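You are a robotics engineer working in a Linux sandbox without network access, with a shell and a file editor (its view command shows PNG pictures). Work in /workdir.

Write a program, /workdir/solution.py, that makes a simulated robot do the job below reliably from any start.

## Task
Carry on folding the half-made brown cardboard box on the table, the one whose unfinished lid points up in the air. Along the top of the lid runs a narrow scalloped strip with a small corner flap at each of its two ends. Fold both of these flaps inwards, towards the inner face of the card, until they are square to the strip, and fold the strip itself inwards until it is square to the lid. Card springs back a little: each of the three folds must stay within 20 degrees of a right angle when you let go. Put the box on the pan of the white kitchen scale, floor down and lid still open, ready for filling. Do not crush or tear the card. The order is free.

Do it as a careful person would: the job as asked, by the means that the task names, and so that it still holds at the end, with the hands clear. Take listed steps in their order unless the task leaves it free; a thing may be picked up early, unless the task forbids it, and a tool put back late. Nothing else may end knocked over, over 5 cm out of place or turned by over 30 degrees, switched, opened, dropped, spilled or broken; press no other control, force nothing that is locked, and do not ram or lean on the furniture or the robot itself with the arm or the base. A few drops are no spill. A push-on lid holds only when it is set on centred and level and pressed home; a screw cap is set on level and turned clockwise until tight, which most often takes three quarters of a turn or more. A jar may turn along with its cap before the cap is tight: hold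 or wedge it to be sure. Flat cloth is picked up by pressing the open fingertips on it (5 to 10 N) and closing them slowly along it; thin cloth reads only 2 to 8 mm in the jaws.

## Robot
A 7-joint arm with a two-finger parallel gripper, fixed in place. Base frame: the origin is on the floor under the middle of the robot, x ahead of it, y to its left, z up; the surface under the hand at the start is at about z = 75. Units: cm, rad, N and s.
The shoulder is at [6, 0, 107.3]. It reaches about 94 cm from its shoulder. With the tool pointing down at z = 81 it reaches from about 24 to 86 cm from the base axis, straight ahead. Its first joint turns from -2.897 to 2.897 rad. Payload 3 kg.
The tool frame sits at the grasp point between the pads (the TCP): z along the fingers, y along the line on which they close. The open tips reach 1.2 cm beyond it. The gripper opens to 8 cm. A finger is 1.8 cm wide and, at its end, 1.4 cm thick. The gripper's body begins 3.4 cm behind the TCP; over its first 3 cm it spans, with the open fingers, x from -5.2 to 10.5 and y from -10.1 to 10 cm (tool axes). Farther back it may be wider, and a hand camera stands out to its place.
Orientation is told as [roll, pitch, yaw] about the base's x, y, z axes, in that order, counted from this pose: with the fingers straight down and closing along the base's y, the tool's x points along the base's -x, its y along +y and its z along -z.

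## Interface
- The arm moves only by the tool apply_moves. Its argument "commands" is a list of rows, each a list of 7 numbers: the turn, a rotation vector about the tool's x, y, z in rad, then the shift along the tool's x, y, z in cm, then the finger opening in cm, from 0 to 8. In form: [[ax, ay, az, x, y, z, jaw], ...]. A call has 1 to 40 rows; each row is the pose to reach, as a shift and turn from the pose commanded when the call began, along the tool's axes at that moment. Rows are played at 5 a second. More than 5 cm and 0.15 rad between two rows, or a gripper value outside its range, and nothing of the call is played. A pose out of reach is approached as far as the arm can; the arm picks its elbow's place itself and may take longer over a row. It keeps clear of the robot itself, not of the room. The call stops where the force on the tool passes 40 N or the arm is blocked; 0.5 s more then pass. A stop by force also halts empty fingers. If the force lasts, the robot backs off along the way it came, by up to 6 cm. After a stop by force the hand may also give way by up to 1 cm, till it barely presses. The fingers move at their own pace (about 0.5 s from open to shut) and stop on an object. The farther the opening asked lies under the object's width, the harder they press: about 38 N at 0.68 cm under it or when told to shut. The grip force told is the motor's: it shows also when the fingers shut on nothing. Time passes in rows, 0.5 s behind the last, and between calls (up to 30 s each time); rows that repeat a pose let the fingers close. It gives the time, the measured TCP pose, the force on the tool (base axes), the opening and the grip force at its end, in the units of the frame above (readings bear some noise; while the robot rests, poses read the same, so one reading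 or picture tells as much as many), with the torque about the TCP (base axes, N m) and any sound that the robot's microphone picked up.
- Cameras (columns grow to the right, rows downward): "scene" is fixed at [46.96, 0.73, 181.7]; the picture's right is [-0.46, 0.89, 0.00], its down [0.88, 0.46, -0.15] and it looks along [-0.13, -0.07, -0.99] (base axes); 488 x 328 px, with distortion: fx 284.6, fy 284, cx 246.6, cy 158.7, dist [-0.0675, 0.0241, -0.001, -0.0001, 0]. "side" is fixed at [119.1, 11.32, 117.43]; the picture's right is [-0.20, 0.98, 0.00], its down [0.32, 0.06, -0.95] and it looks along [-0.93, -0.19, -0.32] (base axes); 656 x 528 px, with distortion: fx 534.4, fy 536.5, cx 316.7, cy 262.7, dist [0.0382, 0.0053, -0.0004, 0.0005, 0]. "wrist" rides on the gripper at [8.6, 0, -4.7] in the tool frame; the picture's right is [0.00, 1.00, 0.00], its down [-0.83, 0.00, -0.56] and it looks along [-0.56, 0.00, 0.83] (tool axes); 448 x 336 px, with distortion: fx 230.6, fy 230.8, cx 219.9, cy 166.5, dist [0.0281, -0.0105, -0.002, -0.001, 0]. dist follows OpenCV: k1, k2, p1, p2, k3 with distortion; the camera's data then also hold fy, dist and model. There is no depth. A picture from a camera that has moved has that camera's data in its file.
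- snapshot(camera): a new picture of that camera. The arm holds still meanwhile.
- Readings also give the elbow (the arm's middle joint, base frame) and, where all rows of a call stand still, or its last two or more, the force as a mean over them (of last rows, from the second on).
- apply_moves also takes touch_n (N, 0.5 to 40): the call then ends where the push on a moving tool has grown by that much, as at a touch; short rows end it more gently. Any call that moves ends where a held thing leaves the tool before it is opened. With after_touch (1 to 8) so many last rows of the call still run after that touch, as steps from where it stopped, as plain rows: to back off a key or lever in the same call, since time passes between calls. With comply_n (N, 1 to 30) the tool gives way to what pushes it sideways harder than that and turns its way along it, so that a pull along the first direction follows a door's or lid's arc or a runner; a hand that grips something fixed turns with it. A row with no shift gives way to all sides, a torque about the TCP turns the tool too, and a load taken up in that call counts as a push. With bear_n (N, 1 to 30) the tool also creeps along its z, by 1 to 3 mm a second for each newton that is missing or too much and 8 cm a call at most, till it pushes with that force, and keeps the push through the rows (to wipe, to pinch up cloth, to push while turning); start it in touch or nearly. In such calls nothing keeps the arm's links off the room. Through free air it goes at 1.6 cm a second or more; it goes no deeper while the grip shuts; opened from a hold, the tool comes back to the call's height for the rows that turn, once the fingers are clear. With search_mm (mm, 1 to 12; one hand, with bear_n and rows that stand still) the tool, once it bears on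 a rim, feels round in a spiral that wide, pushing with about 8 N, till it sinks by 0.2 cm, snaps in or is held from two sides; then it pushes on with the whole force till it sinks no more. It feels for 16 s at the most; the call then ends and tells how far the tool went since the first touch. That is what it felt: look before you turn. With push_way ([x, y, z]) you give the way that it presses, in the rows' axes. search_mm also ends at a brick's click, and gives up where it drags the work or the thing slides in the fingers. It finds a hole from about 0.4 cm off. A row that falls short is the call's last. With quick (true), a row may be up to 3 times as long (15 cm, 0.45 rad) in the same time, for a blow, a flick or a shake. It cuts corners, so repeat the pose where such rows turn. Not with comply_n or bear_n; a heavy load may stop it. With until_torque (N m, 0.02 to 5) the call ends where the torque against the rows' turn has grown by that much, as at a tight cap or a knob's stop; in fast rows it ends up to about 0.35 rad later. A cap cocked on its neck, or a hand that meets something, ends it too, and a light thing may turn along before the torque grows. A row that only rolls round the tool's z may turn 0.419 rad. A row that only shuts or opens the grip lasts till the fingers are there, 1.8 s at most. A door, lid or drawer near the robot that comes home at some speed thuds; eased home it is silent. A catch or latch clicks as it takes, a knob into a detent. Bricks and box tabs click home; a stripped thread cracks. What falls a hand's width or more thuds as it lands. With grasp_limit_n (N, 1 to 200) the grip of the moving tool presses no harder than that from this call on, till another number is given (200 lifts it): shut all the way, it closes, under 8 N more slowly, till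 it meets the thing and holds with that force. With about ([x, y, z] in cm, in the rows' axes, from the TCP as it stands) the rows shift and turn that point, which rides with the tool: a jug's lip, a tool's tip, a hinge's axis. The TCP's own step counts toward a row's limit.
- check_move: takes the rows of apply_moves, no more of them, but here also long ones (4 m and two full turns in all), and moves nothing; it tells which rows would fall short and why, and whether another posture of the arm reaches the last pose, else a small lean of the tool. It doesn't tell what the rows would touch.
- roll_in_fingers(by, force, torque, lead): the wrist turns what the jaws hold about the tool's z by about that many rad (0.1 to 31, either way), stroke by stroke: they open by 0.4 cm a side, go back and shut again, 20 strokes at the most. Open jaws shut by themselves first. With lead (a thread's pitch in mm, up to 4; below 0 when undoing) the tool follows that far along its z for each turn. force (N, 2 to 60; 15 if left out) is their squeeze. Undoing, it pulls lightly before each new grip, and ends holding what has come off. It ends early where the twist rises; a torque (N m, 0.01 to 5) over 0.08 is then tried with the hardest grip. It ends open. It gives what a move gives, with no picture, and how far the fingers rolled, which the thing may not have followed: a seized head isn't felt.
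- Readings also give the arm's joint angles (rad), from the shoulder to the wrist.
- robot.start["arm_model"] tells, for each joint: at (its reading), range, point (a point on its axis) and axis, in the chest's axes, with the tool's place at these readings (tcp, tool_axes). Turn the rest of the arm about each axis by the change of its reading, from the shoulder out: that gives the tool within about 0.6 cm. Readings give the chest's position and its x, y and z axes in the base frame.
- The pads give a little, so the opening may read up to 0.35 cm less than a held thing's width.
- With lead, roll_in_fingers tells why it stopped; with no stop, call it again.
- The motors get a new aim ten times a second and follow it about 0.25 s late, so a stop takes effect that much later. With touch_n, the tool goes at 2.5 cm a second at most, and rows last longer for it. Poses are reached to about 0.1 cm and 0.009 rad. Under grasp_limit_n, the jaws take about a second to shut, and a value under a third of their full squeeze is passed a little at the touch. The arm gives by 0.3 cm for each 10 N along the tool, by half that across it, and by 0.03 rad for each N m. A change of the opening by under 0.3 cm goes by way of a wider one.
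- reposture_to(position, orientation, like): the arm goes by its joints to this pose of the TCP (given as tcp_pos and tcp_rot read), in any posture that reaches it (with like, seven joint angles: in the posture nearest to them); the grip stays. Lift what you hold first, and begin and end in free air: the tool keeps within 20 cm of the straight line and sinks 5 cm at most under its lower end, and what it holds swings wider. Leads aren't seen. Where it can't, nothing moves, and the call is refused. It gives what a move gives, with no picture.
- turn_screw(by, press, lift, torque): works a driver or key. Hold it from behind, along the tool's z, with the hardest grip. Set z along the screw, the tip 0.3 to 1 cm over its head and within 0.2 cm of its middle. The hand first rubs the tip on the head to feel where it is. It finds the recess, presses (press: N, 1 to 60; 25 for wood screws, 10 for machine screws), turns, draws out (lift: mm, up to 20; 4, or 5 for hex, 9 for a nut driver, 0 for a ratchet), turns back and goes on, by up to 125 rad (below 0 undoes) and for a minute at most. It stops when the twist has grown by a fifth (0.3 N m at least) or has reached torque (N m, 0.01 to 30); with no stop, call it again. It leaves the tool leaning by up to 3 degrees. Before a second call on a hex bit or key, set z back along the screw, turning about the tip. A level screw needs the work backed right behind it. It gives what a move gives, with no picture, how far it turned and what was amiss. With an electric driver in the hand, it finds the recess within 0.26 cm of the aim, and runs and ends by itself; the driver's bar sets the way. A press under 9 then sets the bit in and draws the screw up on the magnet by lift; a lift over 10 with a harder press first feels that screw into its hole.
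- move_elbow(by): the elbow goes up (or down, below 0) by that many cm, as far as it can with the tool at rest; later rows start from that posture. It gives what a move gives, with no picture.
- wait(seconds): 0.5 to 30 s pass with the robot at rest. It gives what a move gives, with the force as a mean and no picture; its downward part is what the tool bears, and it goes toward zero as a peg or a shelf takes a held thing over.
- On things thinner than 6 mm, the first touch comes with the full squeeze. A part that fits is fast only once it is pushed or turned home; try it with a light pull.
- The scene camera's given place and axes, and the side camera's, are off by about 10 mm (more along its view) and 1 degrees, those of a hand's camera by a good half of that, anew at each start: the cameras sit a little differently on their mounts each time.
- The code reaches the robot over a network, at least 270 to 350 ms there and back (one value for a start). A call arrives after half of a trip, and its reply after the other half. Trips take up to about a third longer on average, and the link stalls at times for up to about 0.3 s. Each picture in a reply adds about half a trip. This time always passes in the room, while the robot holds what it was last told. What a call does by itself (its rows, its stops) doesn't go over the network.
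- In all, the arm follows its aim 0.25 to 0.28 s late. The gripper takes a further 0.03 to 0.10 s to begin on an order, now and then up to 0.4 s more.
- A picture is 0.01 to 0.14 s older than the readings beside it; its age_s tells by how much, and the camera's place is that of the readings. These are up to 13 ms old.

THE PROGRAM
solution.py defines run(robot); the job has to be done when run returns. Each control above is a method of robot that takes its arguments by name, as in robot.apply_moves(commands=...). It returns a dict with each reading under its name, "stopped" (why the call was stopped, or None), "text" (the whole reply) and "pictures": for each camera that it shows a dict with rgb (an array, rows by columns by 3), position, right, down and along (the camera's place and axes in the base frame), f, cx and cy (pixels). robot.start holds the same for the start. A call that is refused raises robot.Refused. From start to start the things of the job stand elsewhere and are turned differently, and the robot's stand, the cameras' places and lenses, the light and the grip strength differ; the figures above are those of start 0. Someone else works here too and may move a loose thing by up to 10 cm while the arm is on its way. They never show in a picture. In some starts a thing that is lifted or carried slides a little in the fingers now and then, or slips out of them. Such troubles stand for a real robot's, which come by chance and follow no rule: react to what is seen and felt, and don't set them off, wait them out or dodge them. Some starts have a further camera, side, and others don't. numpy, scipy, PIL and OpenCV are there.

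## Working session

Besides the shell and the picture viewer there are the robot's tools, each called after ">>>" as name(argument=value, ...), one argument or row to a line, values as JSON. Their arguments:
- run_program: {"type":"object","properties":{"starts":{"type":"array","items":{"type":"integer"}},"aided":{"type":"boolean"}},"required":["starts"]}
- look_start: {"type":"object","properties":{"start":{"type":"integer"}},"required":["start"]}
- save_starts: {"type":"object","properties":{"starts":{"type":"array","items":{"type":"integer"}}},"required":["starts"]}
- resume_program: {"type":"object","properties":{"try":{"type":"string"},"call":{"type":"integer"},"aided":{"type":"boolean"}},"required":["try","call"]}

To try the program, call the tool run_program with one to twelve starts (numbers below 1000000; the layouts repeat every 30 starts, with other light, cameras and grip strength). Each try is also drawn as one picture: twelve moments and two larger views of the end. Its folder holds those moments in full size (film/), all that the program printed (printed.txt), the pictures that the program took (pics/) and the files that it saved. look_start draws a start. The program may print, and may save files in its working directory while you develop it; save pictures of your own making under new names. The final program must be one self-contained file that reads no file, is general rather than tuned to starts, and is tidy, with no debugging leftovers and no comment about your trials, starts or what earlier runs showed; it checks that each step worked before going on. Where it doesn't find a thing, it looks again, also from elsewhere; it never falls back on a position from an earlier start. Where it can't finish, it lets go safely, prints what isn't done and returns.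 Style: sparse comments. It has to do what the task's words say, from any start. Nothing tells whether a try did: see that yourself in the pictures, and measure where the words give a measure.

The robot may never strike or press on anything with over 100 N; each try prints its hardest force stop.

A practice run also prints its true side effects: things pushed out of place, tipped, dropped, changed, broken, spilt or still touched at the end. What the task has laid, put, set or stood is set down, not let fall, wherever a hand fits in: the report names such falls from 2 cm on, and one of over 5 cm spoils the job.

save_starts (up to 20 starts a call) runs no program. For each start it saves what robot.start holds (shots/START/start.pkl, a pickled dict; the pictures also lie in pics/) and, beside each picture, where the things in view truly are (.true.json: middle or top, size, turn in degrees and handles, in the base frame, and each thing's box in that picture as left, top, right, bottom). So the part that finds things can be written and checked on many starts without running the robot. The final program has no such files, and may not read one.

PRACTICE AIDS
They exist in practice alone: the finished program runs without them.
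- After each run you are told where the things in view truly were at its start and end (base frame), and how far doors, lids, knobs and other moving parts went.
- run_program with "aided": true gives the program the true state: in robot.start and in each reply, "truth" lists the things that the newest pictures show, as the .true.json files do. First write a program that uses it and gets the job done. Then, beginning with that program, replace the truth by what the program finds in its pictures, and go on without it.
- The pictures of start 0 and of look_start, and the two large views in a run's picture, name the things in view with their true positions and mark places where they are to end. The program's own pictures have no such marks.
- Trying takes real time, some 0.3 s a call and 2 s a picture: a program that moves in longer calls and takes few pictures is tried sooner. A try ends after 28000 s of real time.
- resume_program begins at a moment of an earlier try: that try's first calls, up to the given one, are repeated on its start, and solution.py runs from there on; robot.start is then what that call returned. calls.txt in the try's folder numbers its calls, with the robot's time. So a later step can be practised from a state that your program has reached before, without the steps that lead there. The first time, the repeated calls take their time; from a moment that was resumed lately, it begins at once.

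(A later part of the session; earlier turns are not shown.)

>>> run_program(
  starts=[15,16,17,18,19,20],
  aided=true,
)

```text
start 15: the program ran to its end; ended at 312 s after 130 calls; force stops 0; side effects: none; picture: runs/046_start15/film.png
truly, at the start (base frame, cm): right lid corner flap middle [34.0, 37.2, 95.9], turned to 10.0 degrees (shut 90.0, open 0.0); left lid corner flap middle [50.4, 24.5, 95.9], turned to 10.0 degrees (shut 90.0, open 0.0); front lid skirt middle [42.0, 30.5, 96.0], turned to 30.0 degrees (shut 90.0, open 0.0); half-folded box middle [47.4, 37.5, 75.0], turned 52.0 degrees; kitchen scale pan top [40.1, 61.3, 76.8], turned -45.0 degrees; lid left locking tongue middle [50.2, 23.7, 92.2], turned to -0.0 degrees (shut 11.0, open 0.0); lid right locking tongue middle [33.4, 36.7, 92.2], turned to -0.0 degrees (shut 11.0, open 0.0); lid panel middle [42.2, 30.8, 88.0], turned to -0.0 degrees (shut 90.0, open 0.0); left lid skirt middle [50.6, 24.5, 87.5], turned to -0.0 degrees (shut 90.0, open 0.0); right lid skirt middle [34.0, 37.4, 87.5], turned to -0.0 degrees (shut 90.0, open 0.0); back wall middle [43.3, 32.2, 78.5], turned to 79.5 degrees (shut 90.0, open 0.0); back right locking tongue middle [38.9, 39.6, 79.4], turned to -0.0 degrees (shut 25.0, open 0.0); back left corner flap middle [51.0, 29.6, 78.8], turned to 93.0 degrees (shut 90.0, open 0.0); back right corner flap middle [38.9, 39.0, 78.8], turned to 93.0 degrees (shut 90.0, open 0.0)
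truly, at the end (base frame, cm): right lid corner flap middle [49.8, 59.1, 94.2], turned to 90.0 degrees (shut 90.0, open 0.0); left lid corner flap middle [38.1, 70.7, 94.2], turned to 89.1 degrees (shut 90.0, open 0.0); front lid skirt middle [44.2, 65.2, 96.4], turned to 81.8 degrees (shut 90.0, open 0.0); half-folded box middle [40.4, 61.3, 76.8], turned -135.0 degrees; kitchen scale pan top [40.1, 61.3, 76.8], turned -45.0 degrees; lid left locking tongue middle [38.1, 74.1, 94.2], turned to -0.0 degrees (shut 11.0, open 0.0); lid panel middle [45.6, 66.6, 89.9], turned to 9.4 degrees (shut 90.0, open 0.0); lid right locking tongue middle [53.2, 59.2, 94.2], turned to -0.0 degrees (shut 11.0, open 0.0); left lid skirt middle [38.1, 74.0, 89.4], turned to -0.0 degrees (shut 90.0, open 0.0); right lid skirt middle [53.1, 59.2, 89.4], turned to -0.0 degrees (shut 90.0, open 0.0); front left locking tongue middle [32.6, 64.0, 81.4], turned to 25.0 degrees (shut 25.0, open 0.0); front wall middle [36.1, 57.0, 80.3], turned to 90.0 degrees (shut 90.0, open 0.0); front left corner flap middle [32.6, 64.6, 80.3], turned to 90.0 degrees (shut 90.0, open 0.0); front right locking tongue middle [43.2, 53.5, 81.4], turned to 25.0 degrees (shut 25.0, open 0.0); left wall middle [34.7, 66.9, 80.1], turned to 90.0 degrees (shut 90.0, open 0.0); back left corner flap middle [37.7, 69.5, 80.6], turned to 93.0 degrees (shut 90.0, open 0.0)
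truly, parts that move: right lid corner flap turns from 90 (shut) to 0 (open) degrees: 10 at the start, 10 to 90.4 on the way, 90 at the end; left lid corner flap turns from 90 (shut) to 0 (open) degrees: 10 at the start, 9 to 89.6 on the way, 89.1 at the end; front lid skirt turns from 90 (shut) to 0 (open) degrees: 30 at the start, 23.1 to 91.2 on the way, 81.8 at the end; lid left locking tongue turns from 11 (shut) to 0 (open) degrees: -0 at the start, -0 to -0 on the way, -0 at the end; lid right locking tongue turns from 11 (shut) to 0 (open) degrees: -0 at the start, -0 to -0 on the way, -0 at the end; lid panel turns from 90 (shut) to 0 (open) degrees: -0 at the start, -0 to 18.9 on the way, 9.4 at the end; left lid skirt turns from 90 (shut) to 0 (open) degrees: -0 at the start, -0 to -0 on the way, -0 at the end; right lid skirt turns from 90 (shut) to 0 (open) degrees: -0 at the start, -0 to -0 on the way, -0 at the end
S 6 -10 -1 30 10 10 err 0.1 0 m 0.87
S 21 -5 3 31 10 11 err 0.2 1 m 0.81
S 39 -12 1 26 10 89 err 0.1 1 m 0.84
S 54 -5 2 27 9 90 err 0.1 1 m 0.83
S 72 -12 3 25 92 89 err 0.1 3 m 0.81
S 87 -5 4 25 88 90 err 0.1 1 m 0.80
S 101 -10 10 83 89 89 err 0.1 1 m 0.85
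  scale 107 0.2
  hover 119 True (0, [78.0, 78.2])
  down 121 82.94
S 130 -11 9 81 89 89 err 0.1 1 m 0.86
Done: the three folds are square and the box stands on the scale.

start 16: the program ran to its end; ended at 231 s after 99 calls; force stops 0; side effects: none; picture: runs/046_start16/film.png
truly, at the start (base frame, cm): right lid corner flap middle [39.0, 39.1, 95.9], turned to 10.0 degrees (shut 90.0, open 0.0); left lid corner flap middle [18.9, 34.5, 95.9], turned to 10.0 degrees (shut 90.0, open 0.0); front lid skirt middle [28.9, 37.2, 96.0], turned to 30.0 degrees (shut 90.0, open 0.0); half-folded box middle [30.8, 28.6, 75.0], turned -77.0 degrees; kitchen scale pan top [43.7, 63.5, 76.8], turned -45.0 degrees; lid right locking tongue middle [39.1, 39.9, 92.2], turned to -0.0 degrees (shut 11.0, open 0.0); lid left locking tongue middle [18.4, 35.2, 92.2], turned to -0.0 degrees (shut 11.0, open 0.0); lid panel middle [29.0, 36.8, 88.0], turned to -0.0 degrees (shut 90.0, open 0.0); right lid skirt middle [39.2, 39.0, 87.5], turned to -0.0 degrees (shut 90.0, open 0.0); left lid skirt middle [18.7, 34.3, 87.5], turned to -0.0 degrees (shut 90.0, open 0.0); back right locking tongue middle [37.8, 33.8, 79.4], turned to -0.0 degrees (shut 25.0, open 0.0); front right locking tongue middle [38.9, 26.8, 79.6], turned to 25.0 degrees (shut 25.0, open 0.0); back right corner flap middle [37.4, 34.2, 78.8], turned to 93.0 degrees (shut 90.0, open 0.0); back wall middle [29.3, 35.1, 78.5], turned to 79.5 degrees (shut 90.0, open 0.0); front left locking tongue middle [24.3, 23.5, 79.6], turned to 25.0 degrees (shut 25.0, open 0.0); right wall middle [38.6, 30.4, 78.3], turned to 90.0 degrees (shut 90.0, open 0.0)
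truly, at the end (base frame, cm): right lid corner flap middle [52.7, 61.2, 94.0], turned to 90.1 degrees (shut 90.0, open 0.0); left lid corner flap middle [41.0, 72.6, 94.0], turned to 89.6 degrees (shut 90.0, open 0.0); front lid skirt middle [47.0, 67.1, 96.2], turned to 81.9 degrees (shut 90.0, open 0.0); half-folded box middle [43.7, 63.6, 76.8], turned -134.0 degrees; kitchen scale pan top [43.7, 63.5, 76.8], turned -45.0 degrees; lid left locking tongue middle [41.0, 76.1, 94.1], turned to 0.0 degrees (shut 11.0, open 0.0); lid panel middle [48.7, 68.8, 89.8], turned to 13.7 degrees (shut 90.0, open 0.0); lid right locking tongue middle [56.2, 61.2, 94.1], turned to 0.0 degrees (shut 11.0, open 0.0); left lid skirt middle [41.2, 76.1, 89.4], turned to -0.0 degrees (shut 90.0, open 0.0); right lid skirt middle [56.2, 61.4, 89.4], turned to 0.0 degrees (shut 90.0, open 0.0); front left locking tongue middle [35.9, 66.4, 81.4], turned to 25.0 degrees (shut 25.0, open 0.0); front wall middle [39.5, 59.4, 80.3], turned to 90.0 degrees (shut 90.0, open 0.0); front left corner flap middle [35.9, 66.9, 80.3], turned to 90.0 degrees (shut 90.0, open 0.0); front right locking tongue middle [46.5, 55.9, 81.4], turned to 25.0 degrees (shut 25.0, open 0.0); left wall middle [38.0, 69.2, 80.1], turned to 90.0 degrees (shut 90.0, open 0.0); front right corner flap middle [47.1, 56.0, 80.3], turned to 89.9 degrees (shut 90.0, open 0.0)
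truly, parts that move: right lid corner flap turns from 90 (shut) to 0 (open) degrees: 10 at the start, 9.4 to 91.2 on the way, 90.1 at the end; left lid corner flap turns from 90 (shut) to 0 (open) degrees: 10 at the start, 9.3 to 90.5 on the way, 89.6 at the end; front lid skirt turns from 90 (shut) to 0 (open) degrees: 30 at the start, 28.1 to 91.3 on the way, 81.9 at the end; lid right locking tongue turns from 11 (shut) to 0 (open) degrees: -0 at the start, -0 to -0 on the way, 0 at the end; lid left locking tongue turns from 11 (shut) to 0 (open) degrees: -0 at the start, -0 to -0 on the way, 0 at the end; lid panel turns from 90 (shut) to 0 (open) degrees: -0 at the start, -0 to 22.2 on the way, 13.7 at the end; right lid skirt turns from 90 (shut) to 0 (open) degrees: -0 at the start, -0 to -0 on the way, 0 at the end; left lid skirt turns from 90 (shut) to 0 (open) degrees: -0 at the start, -0.1 to -0 on the way, -0 at the end
S 6 -9 -1 29 10 10 err 0.2 1 m 0.82
S 21 -5 3 29 9 10 err 0.1 1 m 0.77
S 39 -4 2 28 9 90 err 0.2 1 m 0.77
S 57 -4 3 28 90 90 err 0.1 1 m 0.77
S 71 -11 14 84 89 90 err 0.1 1 m 0.83
  scale 77 0.0
  hover 88 True (0, [78.4, 78.6])
  down 90 82.69
S 99 -11 13 81 90 89 err 0.2 1 m 0.83
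Done: the three folds are square and the box stands on the scale.

start 17: the program ran to its end; ended at 290 s after 119 calls; force stops 0; side effects: none; picture: runs/046_start17/film.png
truly, at the start (base frame, cm): right lid corner flap middle [47.0, 21.8, 95.9], turned to 10.0 degrees (shut 90.0, open 0.0); left lid corner flap middle [55.3, 2.8, 95.9], turned to 10.0 degrees (shut 90.0, open 0.0); front lid skirt middle [50.8, 12.2, 96.0], turned to 30.0 degrees (shut 90.0, open 0.0); half-folded box middle [58.8, 15.7, 75.0], turned 24.0 degrees; kitchen scale pan top [38.7, 45.8, 76.8], turned -45.0 degrees; lid left locking tongue middle [54.7, 2.3, 92.2], turned to -0.0 degrees (shut 11.0, open 0.0); left lid skirt middle [55.5, 2.7, 87.5], turned to -0.0 degrees (shut 90.0, open 0.0); lid panel middle [51.1, 12.3, 88.0], turned to -0.0 degrees (shut 90.0, open 0.0); back left corner flap middle [58.3, 7.1, 78.8], turned to 93.0 degrees (shut 90.0, open 0.0); right lid skirt middle [47.0, 22.0, 87.5], turned to -0.0 degrees (shut 90.0, open 0.0); back wall middle [52.8, 13.0, 78.5], turned to 79.5 degrees (shut 90.0, open 0.0); left wall middle [62.0, 8.4, 78.3], turned to 90.0 degrees (shut 90.0, open 0.0); front left locking tongue middle [65.0, 10.3, 79.6], turned to 25.0 degrees (shut 25.0, open 0.0); front left corner flap middle [64.8, 9.8, 78.5], turned to 90.0 degrees (shut 90.0, open 0.0)
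truly, at the end (base frame, cm): right lid corner flap middle [29.7, 48.2, 94.0], turned to 90.2 degrees (shut 90.0, open 0.0); left lid corner flap middle [41.3, 36.6, 94.0], turned to 89.7 degrees (shut 90.0, open 0.0); front lid skirt middle [35.3, 42.3, 96.1], turned to 82.0 degrees (shut 90.0, open 0.0); half-folded box middle [38.8, 45.7, 76.8], turned 45.0 degrees; kitchen scale pan top [38.7, 45.8, 76.8], turned -45.0 degrees; lid left locking tongue middle [41.3, 33.2, 94.1], turned to 0.0 degrees (shut 11.0, open 0.0); lid right locking tongue middle [26.3, 48.2, 94.1], turned to 0.0 degrees (shut 11.0, open 0.0); lid panel middle [33.6, 40.5, 89.8], turned to 15.4 degrees (shut 90.0, open 0.0); left lid skirt middle [41.0, 33.1, 89.3], turned to 0.0 degrees (shut 90.0, open 0.0); right lid skirt middle [26.2, 48.0, 89.3], turned to 0.0 degrees (shut 90.0, open 0.0); front left locking tongue middle [46.5, 42.9, 81.4], turned to 25.0 degrees (shut 25.0, open 0.0); front right locking tongue middle [36.0, 53.4, 81.4], turned to 25.0 degrees (shut 25.0, open 0.0); front wall middle [43.0, 49.9, 80.3], turned to 90.0 degrees (shut 90.0, open 0.0); back left locking tongue middle [41.9, 37.5, 81.2], turned to 0.0 degrees (shut 25.0, open 0.0); back right locking tongue middle [30.6, 48.9, 81.2], turned to -0.0 degrees (shut 25.0, open 0.0); front left corner flap middle [46.5, 42.3, 80.3], turned to 90.0 degrees (shut 90.0, open 0.0)
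truly, parts that move: right lid corner flap turns from 90 (shut) to 0 (open) degrees: 10 at the start, 10 to 90.6 on the way, 90.2 at the end; left lid corner flap turns from 90 (shut) to 0 (open) degrees: 10 at the start, 9.9 to 90.4 on the way, 89.7 at the end; front lid skirt turns from 90 (shut) to 0 (open) degrees: 30 at the start, 25.9 to 91 on the way, 82 at the end; lid left locking tongue turns from 11 (shut) to 0 (open) degrees: -0 at the start, -0 to -0 on the way, 0 at the end; left lid skirt turns from 90 (shut) to 0 (open) degrees: -0 at the start, -0 to -0 on the way, 0 at the end; lid panel turns from 90 (shut) to 0 (open) degrees: -0 at the start, -0 to 24.3 on the way, 15.4 at the end; back left corner flap turns from 90 (shut) to 0 (open) degrees: 93 at the start, 93 to 93 on the way, 93 at the end; right lid skirt turns from 90 (shut) to 0 (open) degrees: -0 at the start, -0 to -0 on the way, 0 at the end
S 6 -9 -1 29 10 10 err 0.1 1 m 0.85
S 21 -5 3 29 10 11 err 0.1 1 m 0.85
S 39 -5 3 29 10 90 err 0.1 0 m 0.86
S 61 -12 2 26 89 90 err 0.1 1 m 0.86
S 76 -6 5 25 89 90 err 0.1 2 m 0.85
S 90 -13 17 84 86 89 err 0.1 4 m 0.86
  scale 96 0.2
  hover 108 True (0, [78.3, 78.5])
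  down 110 82.57
S 119 -13 15 81 87 90 err 0.1 2 m 0.87
Done: the three folds are square and the box stands on the scale.

start 18: the program ran to its end; ended at 354 s after 147 calls; force stops 0; side effects: none; picture: runs/046_start18/film.png
truly, at the start (base frame, cm): right lid corner flap middle [45.7, 24.6, 95.9], turned to 10.0 degrees (shut 90.0, open 0.0); left lid corner flap middle [58.1, 8.0, 95.9], turned to 10.0 degrees (shut 90.0, open 0.0); front lid skirt middle [51.6, 16.1, 96.0], turned to 30.0 degrees (shut 90.0, open 0.0); half-folded box middle [58.7, 21.4, 75.0], turned 37.0 degrees; kitchen scale pan top [41.6, 55.8, 76.8], turned -45.0 degrees; lid left locking tongue middle [57.7, 7.3, 92.2], turned to -0.0 degrees (shut 11.0, open 0.0); left lid skirt middle [58.3, 7.9, 87.5], turned to -0.0 degrees (shut 90.0, open 0.0); lid panel middle [52.0, 16.3, 88.0], turned to -0.0 degrees (shut 90.0, open 0.0); lid right locking tongue middle [45.0, 24.4, 92.2], turned to -0.0 degrees (shut 11.0, open 0.0); right lid skirt middle [45.7, 24.8, 87.5], turned to -0.0 degrees (shut 90.0, open 0.0); back left locking tongue middle [60.7, 12.8, 79.4], turned to 0.0 degrees (shut 25.0, open 0.0); back left corner flap middle [60.1, 12.8, 78.8], turned to 93.0 degrees (shut 90.0, open 0.0)
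truly, at the end (base frame, cm): right lid corner flap middle [32.7, 58.7, 94.2], turned to 88.9 degrees (shut 90.0, open 0.0); left lid corner flap middle [44.0, 46.7, 94.2], turned to 90.1 degrees (shut 90.0, open 0.0); front lid skirt middle [38.1, 52.4, 96.3], turned to 81.3 degrees (shut 90.0, open 0.0); half-folded box middle [41.8, 55.8, 76.8], turned 43.0 degrees; kitchen scale pan top [41.6, 55.8, 76.8], turned -45.0 degrees; lid left locking tongue middle [43.9, 43.2, 94.2], turned to -0.0 degrees (shut 11.0, open 0.0); lid right locking tongue middle [29.3, 58.7, 94.2], turned to -0.0 degrees (shut 11.0, open 0.0); lid panel middle [36.6, 50.9, 89.9], turned to 10.3 degrees (shut 90.0, open 0.0); left lid skirt middle [43.8, 43.3, 89.4], turned to -0.0 degrees (shut 90.0, open 0.0); right lid skirt middle [29.3, 58.6, 89.4], turned to -0.0 degrees (shut 90.0, open 0.0); front left locking tongue middle [49.4, 52.8, 81.4], turned to 25.0 degrees (shut 25.0, open 0.0); back left locking tongue middle [44.7, 47.6, 81.2], turned to 0.0 degrees (shut 25.0, open 0.0); front right locking tongue middle [39.2, 63.7, 81.4], turned to 25.0 degrees (shut 25.0, open 0.0); back wall middle [36.9, 51.3, 80.3], turned to 80.2 degrees (shut 90.0, open 0.0); back left corner flap middle [44.1, 47.5, 80.6], turned to 93.0 degrees (shut 90.0, open 0.0); front wall middle [46.1, 59.9, 80.3], turned to 90.0 degrees (shut 90.0, open 0.0)
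truly, parts that move: right lid corner flap turns from 90 (shut) to 0 (open) degrees: 10 at the start, 10 to 90.2 on the way, 88.9 at the end; left lid corner flap turns from 90 (shut) to 0 (open) degrees: 10 at the start, 9.9 to 91.2 on the way, 90.1 at the end; front lid skirt turns from 90 (shut) to 0 (open) degrees: 30 at the start, 29 to 91.1 on the way, 81.3 at the end; lid left locking tongue turns from 11 (shut) to 0 (open) degrees: -0 at the start, -0 to -0 on the way, -0 at the end; left lid skirt turns from 90 (shut) to 0 (open) degrees: -0 at the start, -0 to -0 on the way, -0 at the end; lid panel turns from 90 (shut) to 0 (open) degrees: -0 at the start, -0 to 22.7 on the way, 10.3 at the end; lid right locking tongue turns from 11 (shut) to 0 (open) degrees: -0 at the start, -0 to -0 on the way, -0 at the end; right lid skirt turns from 90 (shut) to 0 (open) degrees: -0 at the start, -0 to -0 on the way, -0 at the end
S 6 -10 -1 30 10 10 err 0.0 0 m 0.85
S 21 -4 3 30 10 11 err 0.1 1 m 0.85
S 39 -4 2 31 10 90 err 0.0 0 m 0.86
S 61 -6 2 29 90 89 err 0.1 1 m 0.87
S 75 -12 15 84 89 88 err 0.1 2 m 0.86
  scale 81 0.3
  # stopped 91 t 218.6 stopped in row 10: the held thing left the tool; the commanded pose is now the measured one w 0.02
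Looking again, as a move was stopped (stopped in row 10: the held thing left the tool; the commanded pose is now the measured one).
S 104 -18 8 82 90 88 err 0.0 1 m 0.87
S 119 -8 9 83 87 88 err 0.1 4 m 0.84
  scale 125 0.2
  hover 136 True (1, [78.1, 78.4])
  down 138 82.65
S 147 -10 10 81 89 88 err 0.1 1 m 0.93
Done: the three folds are square and the box stands on the scale.

start 19: the program ran to its end; ended at 364 s after 144 calls; force stops 0; side effects: none; picture: runs/046_start19/film.png
truly, at the start (base frame, cm): right lid corner flap middle [26.1, -30.0, 95.9], turned to 10.0 degrees (shut 90.0, open 0.0); left lid corner flap middle [29.7, -50.4, 95.9], turned to 10.0 degrees (shut 90.0, open 0.0); front lid skirt middle [27.5, -40.3, 96.0], turned to 30.0 degrees (shut 90.0, open 0.0); half-folded box middle [36.2, -38.8, 75.0], turned 10.0 degrees; kitchen scale pan top [67.4, 10.0, 76.8], turned -90.0 degrees; lid right locking tongue middle [25.3, -29.9, 92.2], turned to -0.0 degrees (shut 11.0, open 0.0); right lid skirt middle [26.2, -29.8, 87.5], turned to -0.0 degrees (shut 90.0, open 0.0); lid panel middle [27.9, -40.2, 88.0], turned to -0.0 degrees (shut 90.0, open 0.0); front right locking tongue middle [38.4, -30.9, 79.6], turned to 25.0 degrees (shut 25.0, open 0.0); front right corner flap middle [37.9, -30.6, 78.5], turned to 90.0 degrees (shut 90.0, open 0.0); right wall middle [34.8, -30.9, 78.3], turned to 90.0 degrees (shut 90.0, open 0.0); lid left locking tongue middle [29.0, -50.8, 92.2], turned to -0.0 degrees (shut 11.0, open 0.0); front wall middle [42.1, -37.8, 78.5], turned to 90.0 degrees (shut 90.0, open 0.0); back right corner flap middle [31.0, -31.9, 78.8], turned to 93.0 degrees (shut 90.0, open 0.0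); left lid skirt middle [29.8, -50.6, 87.5], turned to -0.0 degrees (shut 90.0, open 0.0); front left locking tongue middle [40.9, -45.5, 79.6], turned to 25.0 degrees (shut 25.0, open 0.0)
truly, at the end (base frame, cm): right lid corner flap middle [64.3, 18.1, 93.4], turned to 89.5 degrees (shut 90.0, open 0.0); left lid corner flap middle [64.3, 1.7, 93.4], turned to 89.2 degrees (shut 90.0, open 0.0); front lid skirt middle [64.2, 9.9, 95.6], turned to 77.8 degrees (shut 90.0, open 0.0); half-folded box middle [67.6, 9.9, 76.8], turned 0.0 degrees; kitchen scale pan top [67.4, 10.0, 76.8], turned -90.0 degrees; lid left locking tongue middle [61.7, -0.7, 93.8], turned to 0.0 degrees (shut 11.0, open 0.0); lid right locking tongue middle [61.7, 20.5, 93.8], turned to 0.0 degrees (shut 11.0, open 0.0); lid panel middle [60.9, 9.9, 89.6], turned to 28.4 degrees (shut 90.0, open 0.0); left lid skirt middle [60.7, -0.6, 89.1], turned to 0.1 degrees (shut 90.0, open 0.0); right lid skirt middle [60.8, 20.4, 89.1], turned to 0.1 degrees (shut 90.0, open 0.0); front left locking tongue middle [71.1, 2.4, 81.4], turned to 25.0 degrees (shut 25.0, open 0.0); back left locking tongue middle [64.1, 1.9, 81.2], turned to 0.0 degrees (shut 25.0, open 0.0); front right locking tongue middle [71.2, 17.3, 81.4], turned to 25.0 degrees (shut 25.0, open 0.0); front wall middle [73.6, 9.9, 80.3], turned to 90.0 degrees (shut 90.0, open 0.0); back left corner flap middle [63.2, 2.2, 80.8], turned to 93.0 degrees (shut 90.0, open 0.0); back right locking tongue middle [64.2, 17.9, 81.2], turned to -0.0 degrees (shut 25.0, open 0.0)
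truly, parts that move: right lid corner flap turns from 90 (shut) to 0 (open) degrees: 10 at the start, 9.9 to 90.6 on the way, 89.5 at the end; left lid corner flap turns from 90 (shut) to 0 (open) degrees: 10 at the start, 10 to 89.5 on the way, 89.2 at the end; front lid skirt turns from 90 (shut) to 0 (open) degrees: 30 at the start, 21.3 to 80.6 on the way, 77.8 at the end; lid right locking tongue turns from 11 (shut) to 0 (open) degrees: -0 at the start, -0 to -0 on the way, 0 at the end; right lid skirt turns from 90 (shut) to 0 (open) degrees: -0 at the start, -0 to 0.1 on the way, 0.1 at the end; lid panel turns from 90 (shut) to 0 (open) degrees: -0 at the start, -0 to 32.7 on the way, 28.4 at the end; front right locking tongue turns from 25 (shut) to 0 (open) degrees: 25 at the start, 25 to 25 on the way, 25 at the end; front right corner flap turns from 90 (shut) to 0 (open) degrees: 90 at the start, 90 to 90 on the way, 90 at the end
S 6 -10 -1 29 9 10 err 0.0 1 m 0.80
S 21 -5 4 30 10 11 err 0.1 0 m 0.83
S 39 -9 2 30 10 90 err 0.1 0 m 0.85
S 57 -22 19 27 89 90 err 0.1 1 m 0.89
S 72 -17 24 27 89 90 err 0.1 1 m 0.90
S 86 -18 27 76 89 88 err 0.2 2 m 0.93
S 100 -17 28 77 89 87 err 0.1 3 m 0.91
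  scale 107 0.2
  hover 119 True (1, [78.2, 78.5])
  down 121 82.64
S 130 -16 24 75 88 89 err 0.1 1 m 0.91
S 144 -17 28 78 88 89 err 0.1 1 m 0.92
Done: the three folds are square and the box stands on the scale.

start 20: the program ran to its end; ended at 251 s after 100 calls; force stops 0; side effects: none; picture: runs/046_start20/film.png
truly, at the start (base frame, cm): right lid corner flap middle [45.2, 31.2, 95.9], turned to 10.0 degrees (shut 90.0, open 0.0); left lid corner flap middle [55.7, 13.4, 95.9], turned to 10.0 degrees (shut 90.0, open 0.0); front lid skirt middle [50.1, 22.1, 96.0], turned to 30.0 degrees (shut 90.0, open 0.0); half-folded box middle [57.7, 26.6, 75.0], turned 30.0 degrees; kitchen scale pan top [41.8, 65.4, 76.8], turned -45.0 degrees; lid right locking tongue middle [44.4, 31.1, 92.2], turned to -0.0 degrees (shut 11.0, open 0.0); lid left locking tongue middle [55.2, 12.8, 92.2], turned to -0.0 degrees (shut 11.0, open 0.0); lid panel middle [50.5, 22.3, 88.0], turned to -0.0 degrees (shut 90.0, open 0.0); right lid skirt middle [45.2, 31.5, 87.5], turned to -0.0 degrees (shut 90.0, open 0.0); left lid skirt middle [55.9, 13.3, 87.5], turned to -0.0 degrees (shut 90.0, open 0.0); back wall middle [52.0, 23.2, 78.5], turned to 79.5 degrees (shut 90.0, open 0.0); back right corner flap middle [50.4, 31.2, 78.8], turned to 93.0 degrees (shut 90.0, open 0.0); back left locking tongue middle [58.7, 17.9, 79.4], turned to 0.0 degrees (shut 25.0, open 0.0); back left corner flap middle [58.2, 17.9, 78.8], turned to 93.0 degrees (shut 90.0, open 0.0)
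truly, at the end (base frame, cm): right lid corner flap middle [51.1, 63.1, 94.1], turned to 89.5 degrees (shut 90.0, open 0.0); left lid corner flap middle [39.4, 74.7, 94.1], turned to 89.9 degrees (shut 90.0, open 0.0); front lid skirt middle [45.5, 69.2, 96.2], turned to 81.5 degrees (shut 90.0, open 0.0); half-folded box middle [41.9, 65.5, 76.8], turned -135.0 degrees; kitchen scale pan top [41.8, 65.4, 76.8], turned -45.0 degrees; lid right locking tongue middle [54.5, 63.2, 94.1], turned to 0.0 degrees (shut 11.0, open 0.0); lid left locking tongue middle [39.4, 78.2, 94.1], turned to 0.0 degrees (shut 11.0, open 0.0); lid panel middle [47.0, 70.8, 89.8], turned to 13.5 degrees (shut 90.0, open 0.0); right lid skirt middle [54.5, 63.3, 89.4], turned to 0.0 degrees (shut 90.0, open 0.0); left lid skirt middle [39.6, 78.2, 89.4], turned to 0.0 degrees (shut 90.0, open 0.0); front right locking tongue middle [44.7, 57.8, 81.4], turned to 25.0 degrees (shut 25.0, open 0.0); back right corner flap middle [50.2, 63.0, 80.7], turned to 93.0 degrees (shut 90.0, open 0.0); right wall middle [47.5, 59.9, 80.1], turned to 90.0 degrees (shut 90.0, open 0.0); front right corner flap middle [45.2, 57.8, 80.3], turned to 90.0 degrees (shut 90.0, open 0.0); back wall middle [46.6, 70.3, 80.3], turned to 77.7 degrees (shut 90.0, open 0.0); front left locking tongue middle [34.1, 68.3, 81.4], turned to 25.0 degrees (shut 25.0, open 0.0)
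truly, parts that move: right lid corner flap turns from 90 (shut) to 0 (open) degrees: 10 at the start, 10 to 90.1 on the way, 89.5 at the end; left lid corner flap turns from 90 (shut) to 0 (open) degrees: 10 at the start, 10 to 90.8 on the way, 89.9 at the end; front lid skirt turns from 90 (shut) to 0 (open) degrees: 30 at the start, 27.8 to 91.3 on the way, 81.5 at the end; lid right locking tongue turns from 11 (shut) to 0 (open) degrees: -0 at the start, -0 to -0 on the way, 0 at the end; lid left locking tongue turns from 11 (shut) to 0 (open) degrees: -0 at the start, -0 to -0 on the way, 0 at the end; lid panel turns from 90 (shut) to 0 (open) degrees: -0 at the start, -0 to 22.6 on the way, 13.5 at the end; right lid skirt turns from 90 (shut) to 0 (open) degrees: -0 at the start, -0 to -0 on the way, 0 at the end; left lid skirt turns from 90 (shut) to 0 (open) degrees: -0 at the start, -0 to -0 on the way, 0 at the end
S 6 -10 -1 30 10 10 err 0.1 0 m 0.81
S 21 -5 4 30 10 11 err 0.1 0 m 0.85
S 39 -5 2 30 10 90 err 0.0 1 m 0.84
S 57 -5 2 29 89 89 err 0.1 2 m 0.86
S 71 -13 15 84 87 89 err 0.1 4 m 0.85
  scale 77 0.2
  hover 89 True (0, [78.5, 78.7])
  down 91 82.73
S 100 -12 12 81 86 88 err 0.2 3 m 0.88
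Done: the three folds are square and the box stands on the scale.
```

View /workdir/runs/046_start19/film.png

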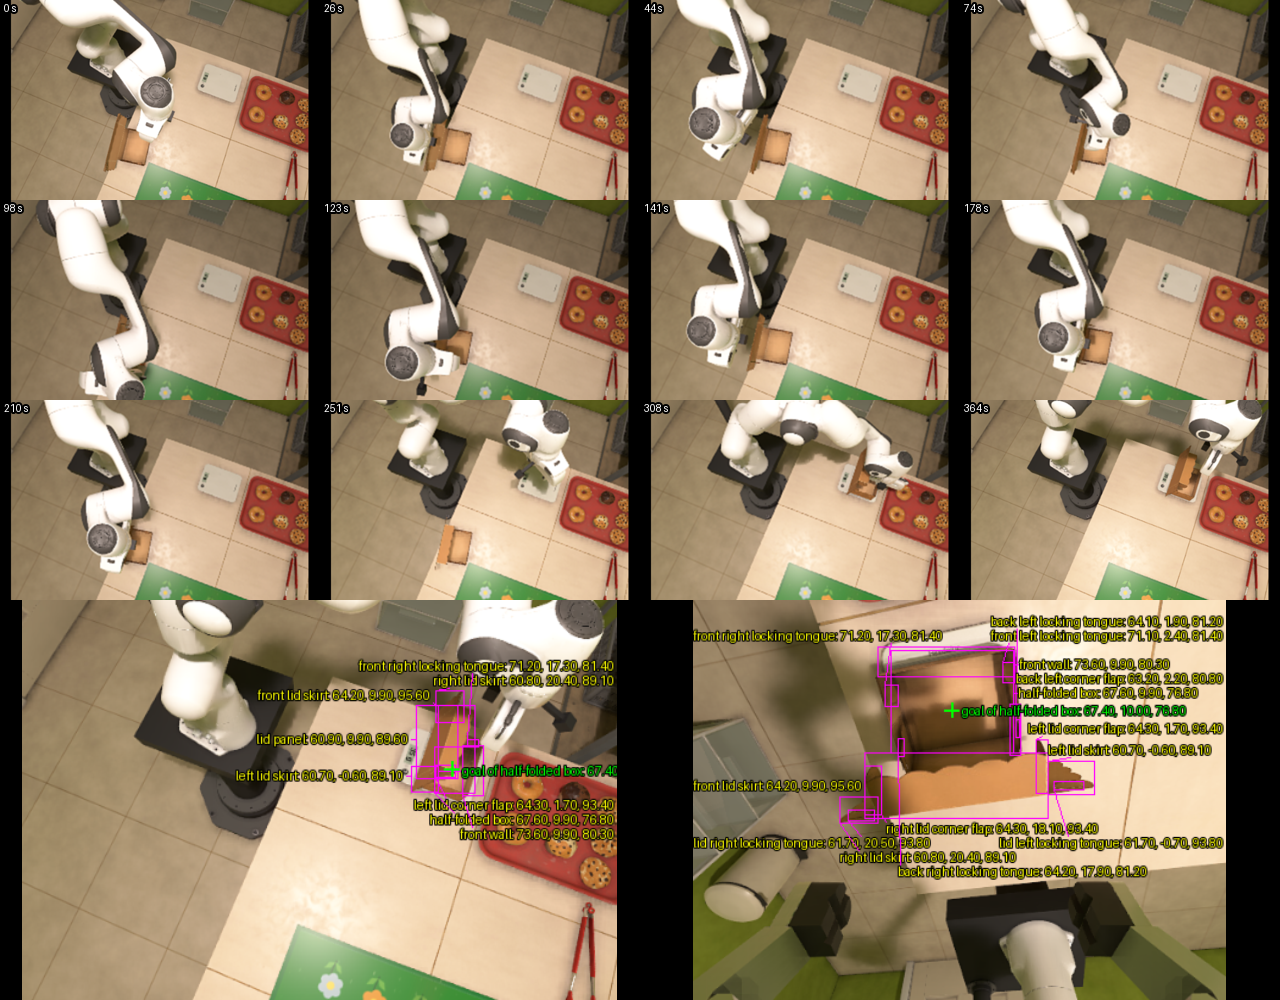

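```bash
cd /workdir/runs/046_start19; ls; sed -n 38,60p calls.txt | cut -c1-260; cat /workdir/dev/t14.py
```

```text
calls.txt
film
film.png
pics
printed.txt
rec.pkl
solution.py
38 92.3 s reposture_to
39 92.8 s snapshot
40 97.7 s reposture_to
41 99.0 s apply_moves
42 99.3 s check_move
43 99.8 s snapshot
44 102.8 s apply_moves
45 103.2 s snapshot
46 106.8 s apply_moves
47 114.7 s apply_moves
48 116.0 s apply_moves
49 117.5 s apply_moves
50 118.8 s apply_moves
51 122.5 s reposture_to
52 124.1 s apply_moves
53 124.5 s snapshot
54 128.3 s reposture_to
55 128.8 s snapshot
56 133.0 s reposture_to
57 133.4 s snapshot
58 140.5 s reposture_to
59 142.1 s apply_moves
60 142.5 s check_move
exec(open('ld.py').read())
R=rec(sys.argv[1])
for e in R['log']:
    if int(sys.argv[2])<=e['n']<=int(sys.argv[3]):
        b=e['box']; rel=box_axes(b).T@(e['pose'][0]-b[:3]); 
        print(e['n'],e['tag'][:24],'pol',to_polar(e['pose'])[[0,3]].round(1),'rel',rel.round(1),b[:3],np.degrees(b[[3,6,7,8]]).round())
```

```bash
cd /workdir/dev; cat ld.py; python3 t14.py 046_start19 18 100
```

```text
import pickle, json, glob, sys, os, numpy as np, cv2
np.set_printoptions(precision=2, suppress=True, linewidth=200)
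for f in sorted(glob.glob('/workdir/dev/[1-5][0-9]_*.py')): exec(compile(open(f).read(), f, 'exec'))
def shot(n):
    d = pickle.load(open(f'/workdir/shots/{n}/start.pkl', 'rb')); T = {}
    for f in glob.glob(f'/workdir/shots/{n}/pics/*.true.json'):
        for t in json.load(open(f))['things']: T[t['name']] = t
    b = T['half-folded box']; v = np.array(T['right lid corner flap']['handles'][0]) - T['left lid corner flap']['handles'][0]
    yaw = deg(b['yaw']); yaw += np.clip(wrap(bearing(v) - np.pi / 2 - yaw), -.008, .008)
    return d, T, half_made(*b['centre'][:2], yaw)
def rec(name): return pickle.load(open(glob.glob(f'/workdir/runs/{name}/rec.pkl')[0], 'rb'))
def save(ims, cols, name='/tmp/a.png'):
    ims = [np.clip(i, 0, 255).astype(np.uint8) for i in ims]; ims = [np.dstack([i] * 3) if i.ndim == 2 else i for i in ims]
    h, w = ims[0].shape[:2]; ims = [cv2.resize(i, (w, h)) for i in ims]
    while len(ims) % cols: ims.append(np.zeros_like(ims[0]))
    cv2.imwrite(name, np.vstack([np.hstack(ims[i:i + cols]) for i in range(0, len(ims), cols)])[..., ::-1])
M0 = np.zeros(6)
19 look_round<survey<f pol [43.6  0.9] rel [-9.7  2.  35.3] [ 36.2 -38.8  75. ] [10. -5.  5. 30.]
21 look_round<survey<f pol [45.5 -1.3] rel [-0.8  3.8 35.3] [ 36.2 -38.8  75. ] [10. -5.  5. 30.]
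25 confirm_box<fold_flap<<l pol [38.3  2.4] rel [-2.5 11.1 25.7] [ 36.2 -38.8  75. ] [10. -5.  5. 30.]
27 confirm_box<fold_flap<<l pol [37.1  2.5] rel [-5.  11.  21.5] [ 36.2 -38.8  75. ] [10. -5.  5. 30.]
35 look_round<survey<f pol [52.8  2.8] rel [-2.9 -5.5 35.1] [ 36.2 -38.7  75. ] [10. -8.  3. 30.]
37 look_round<survey<f pol [44.1  0.9] rel [-8.5  1.7 35.2] [ 36.2 -38.7  75. ] [10. -8.  3. 30.]
39 look_round<survey<f pol [46.  -1.3] rel [ 0.4  3.8 35.2] [ 36.2 -38.7  75. ] [10. -8.  3. 30.]
43 confirm_box<fold_flap<<l pol [57.5 -0.1] rel [ -4.4 -11.   25.9] [ 36.2 -38.7  75. ] [10. -8.  3. 30.]
45 confirm_box<fold_flap<<l pol [57.2 -0.1] rel [ -6.3 -11.3  21.5] [ 36.2 -38.7  75. ] [10. -8.  3. 30.]
53 look_round<survey<f pol [52.5  2.8] rel [-4.5 -5.7 35.2] [ 36.8 -38.3  75. ] [ 11. -23.  21.  27.]
55 look_round<survey<f pol [43.8  0.9] rel [-9.7  1.8 35.2] [ 36.8 -38.3  75. ] [ 11. -23.  21.  27.]
57 look_round<survey<f pol [45.7 -1.3] rel [-0.8  3.5 35.2] [ 36.8 -38.3  75. ] [ 11. -23.  21.  27.]
61 confirm_box<right_lid<wo pol [44.7  1.3] rel [-12.4  -0.   26.3] [ 36.8 -38.3  75. ] [ 11. -23.  21.  27.]
68 look_round<survey<f pol [52.3  2.8] rel [-4.2 -5.4 35.2] [ 36.7 -38.3  75. ] [ 11. -17.  25.  27.]
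70 look_round<survey<f pol [43.6  0.9] rel [-9.5  1.9 35.2] [ 36.7 -38.3  75. ] [ 11. -17.  25.  27.]
72 look_round<survey<f pol [45.5 -1.3] rel [-0.6  3.7 35.2] [ 36.7 -38.3  75. ] [ 11. -17.  25.  27.]
76 confirm_box<fold_strip<w pol [47.2  1.2] rel [-4.2  0.1 28.5] [ 36.7 -38.3  75. ] [ 11. -17.  25.  27.]
82 look_round<survey<f pol [52.7  2.8] rel [-2.9 -5.5 35.3] [ 36.6 -38.3  75. ] [ 11. -18.  28.  76.]
84 look_round<survey<f pol [44.   0.9] rel [-8.5  1.9 35.2] [ 36.6 -38.3  75. ] [ 11. -18.  28.  76.]
86 look_round<survey<f pol [46.  -1.3] rel [ 0.5  3.8 35.2] [ 36.6 -38.3  75. ] [ 11. -18.  28.  76.]
90 confirm_box<fold_strip<w pol [48.3  1.1] rel [-1.9 -0.1 25.2] [ 36.6 -38.3  75. ] [ 11. -18.  28.  76.]
96 look_round<survey<f pol [52.6  2.8] rel [-3.  -5.2 35.1] [ 36.6 -38.5  75. ] [ 11. -16.  28.  78.]
98 look_round<survey<f pol [44.   0.9] rel [-8.4  2.  35.2] [ 36.6 -38.5  75. ] [ 11. -16.  28.  78.]
100 look_round<survey<f pol [45.9 -1.3] rel [ 0.4  3.9 35.1] [ 36.6 -38.5  75. ] [ 11. -16.  28.  78.]
```

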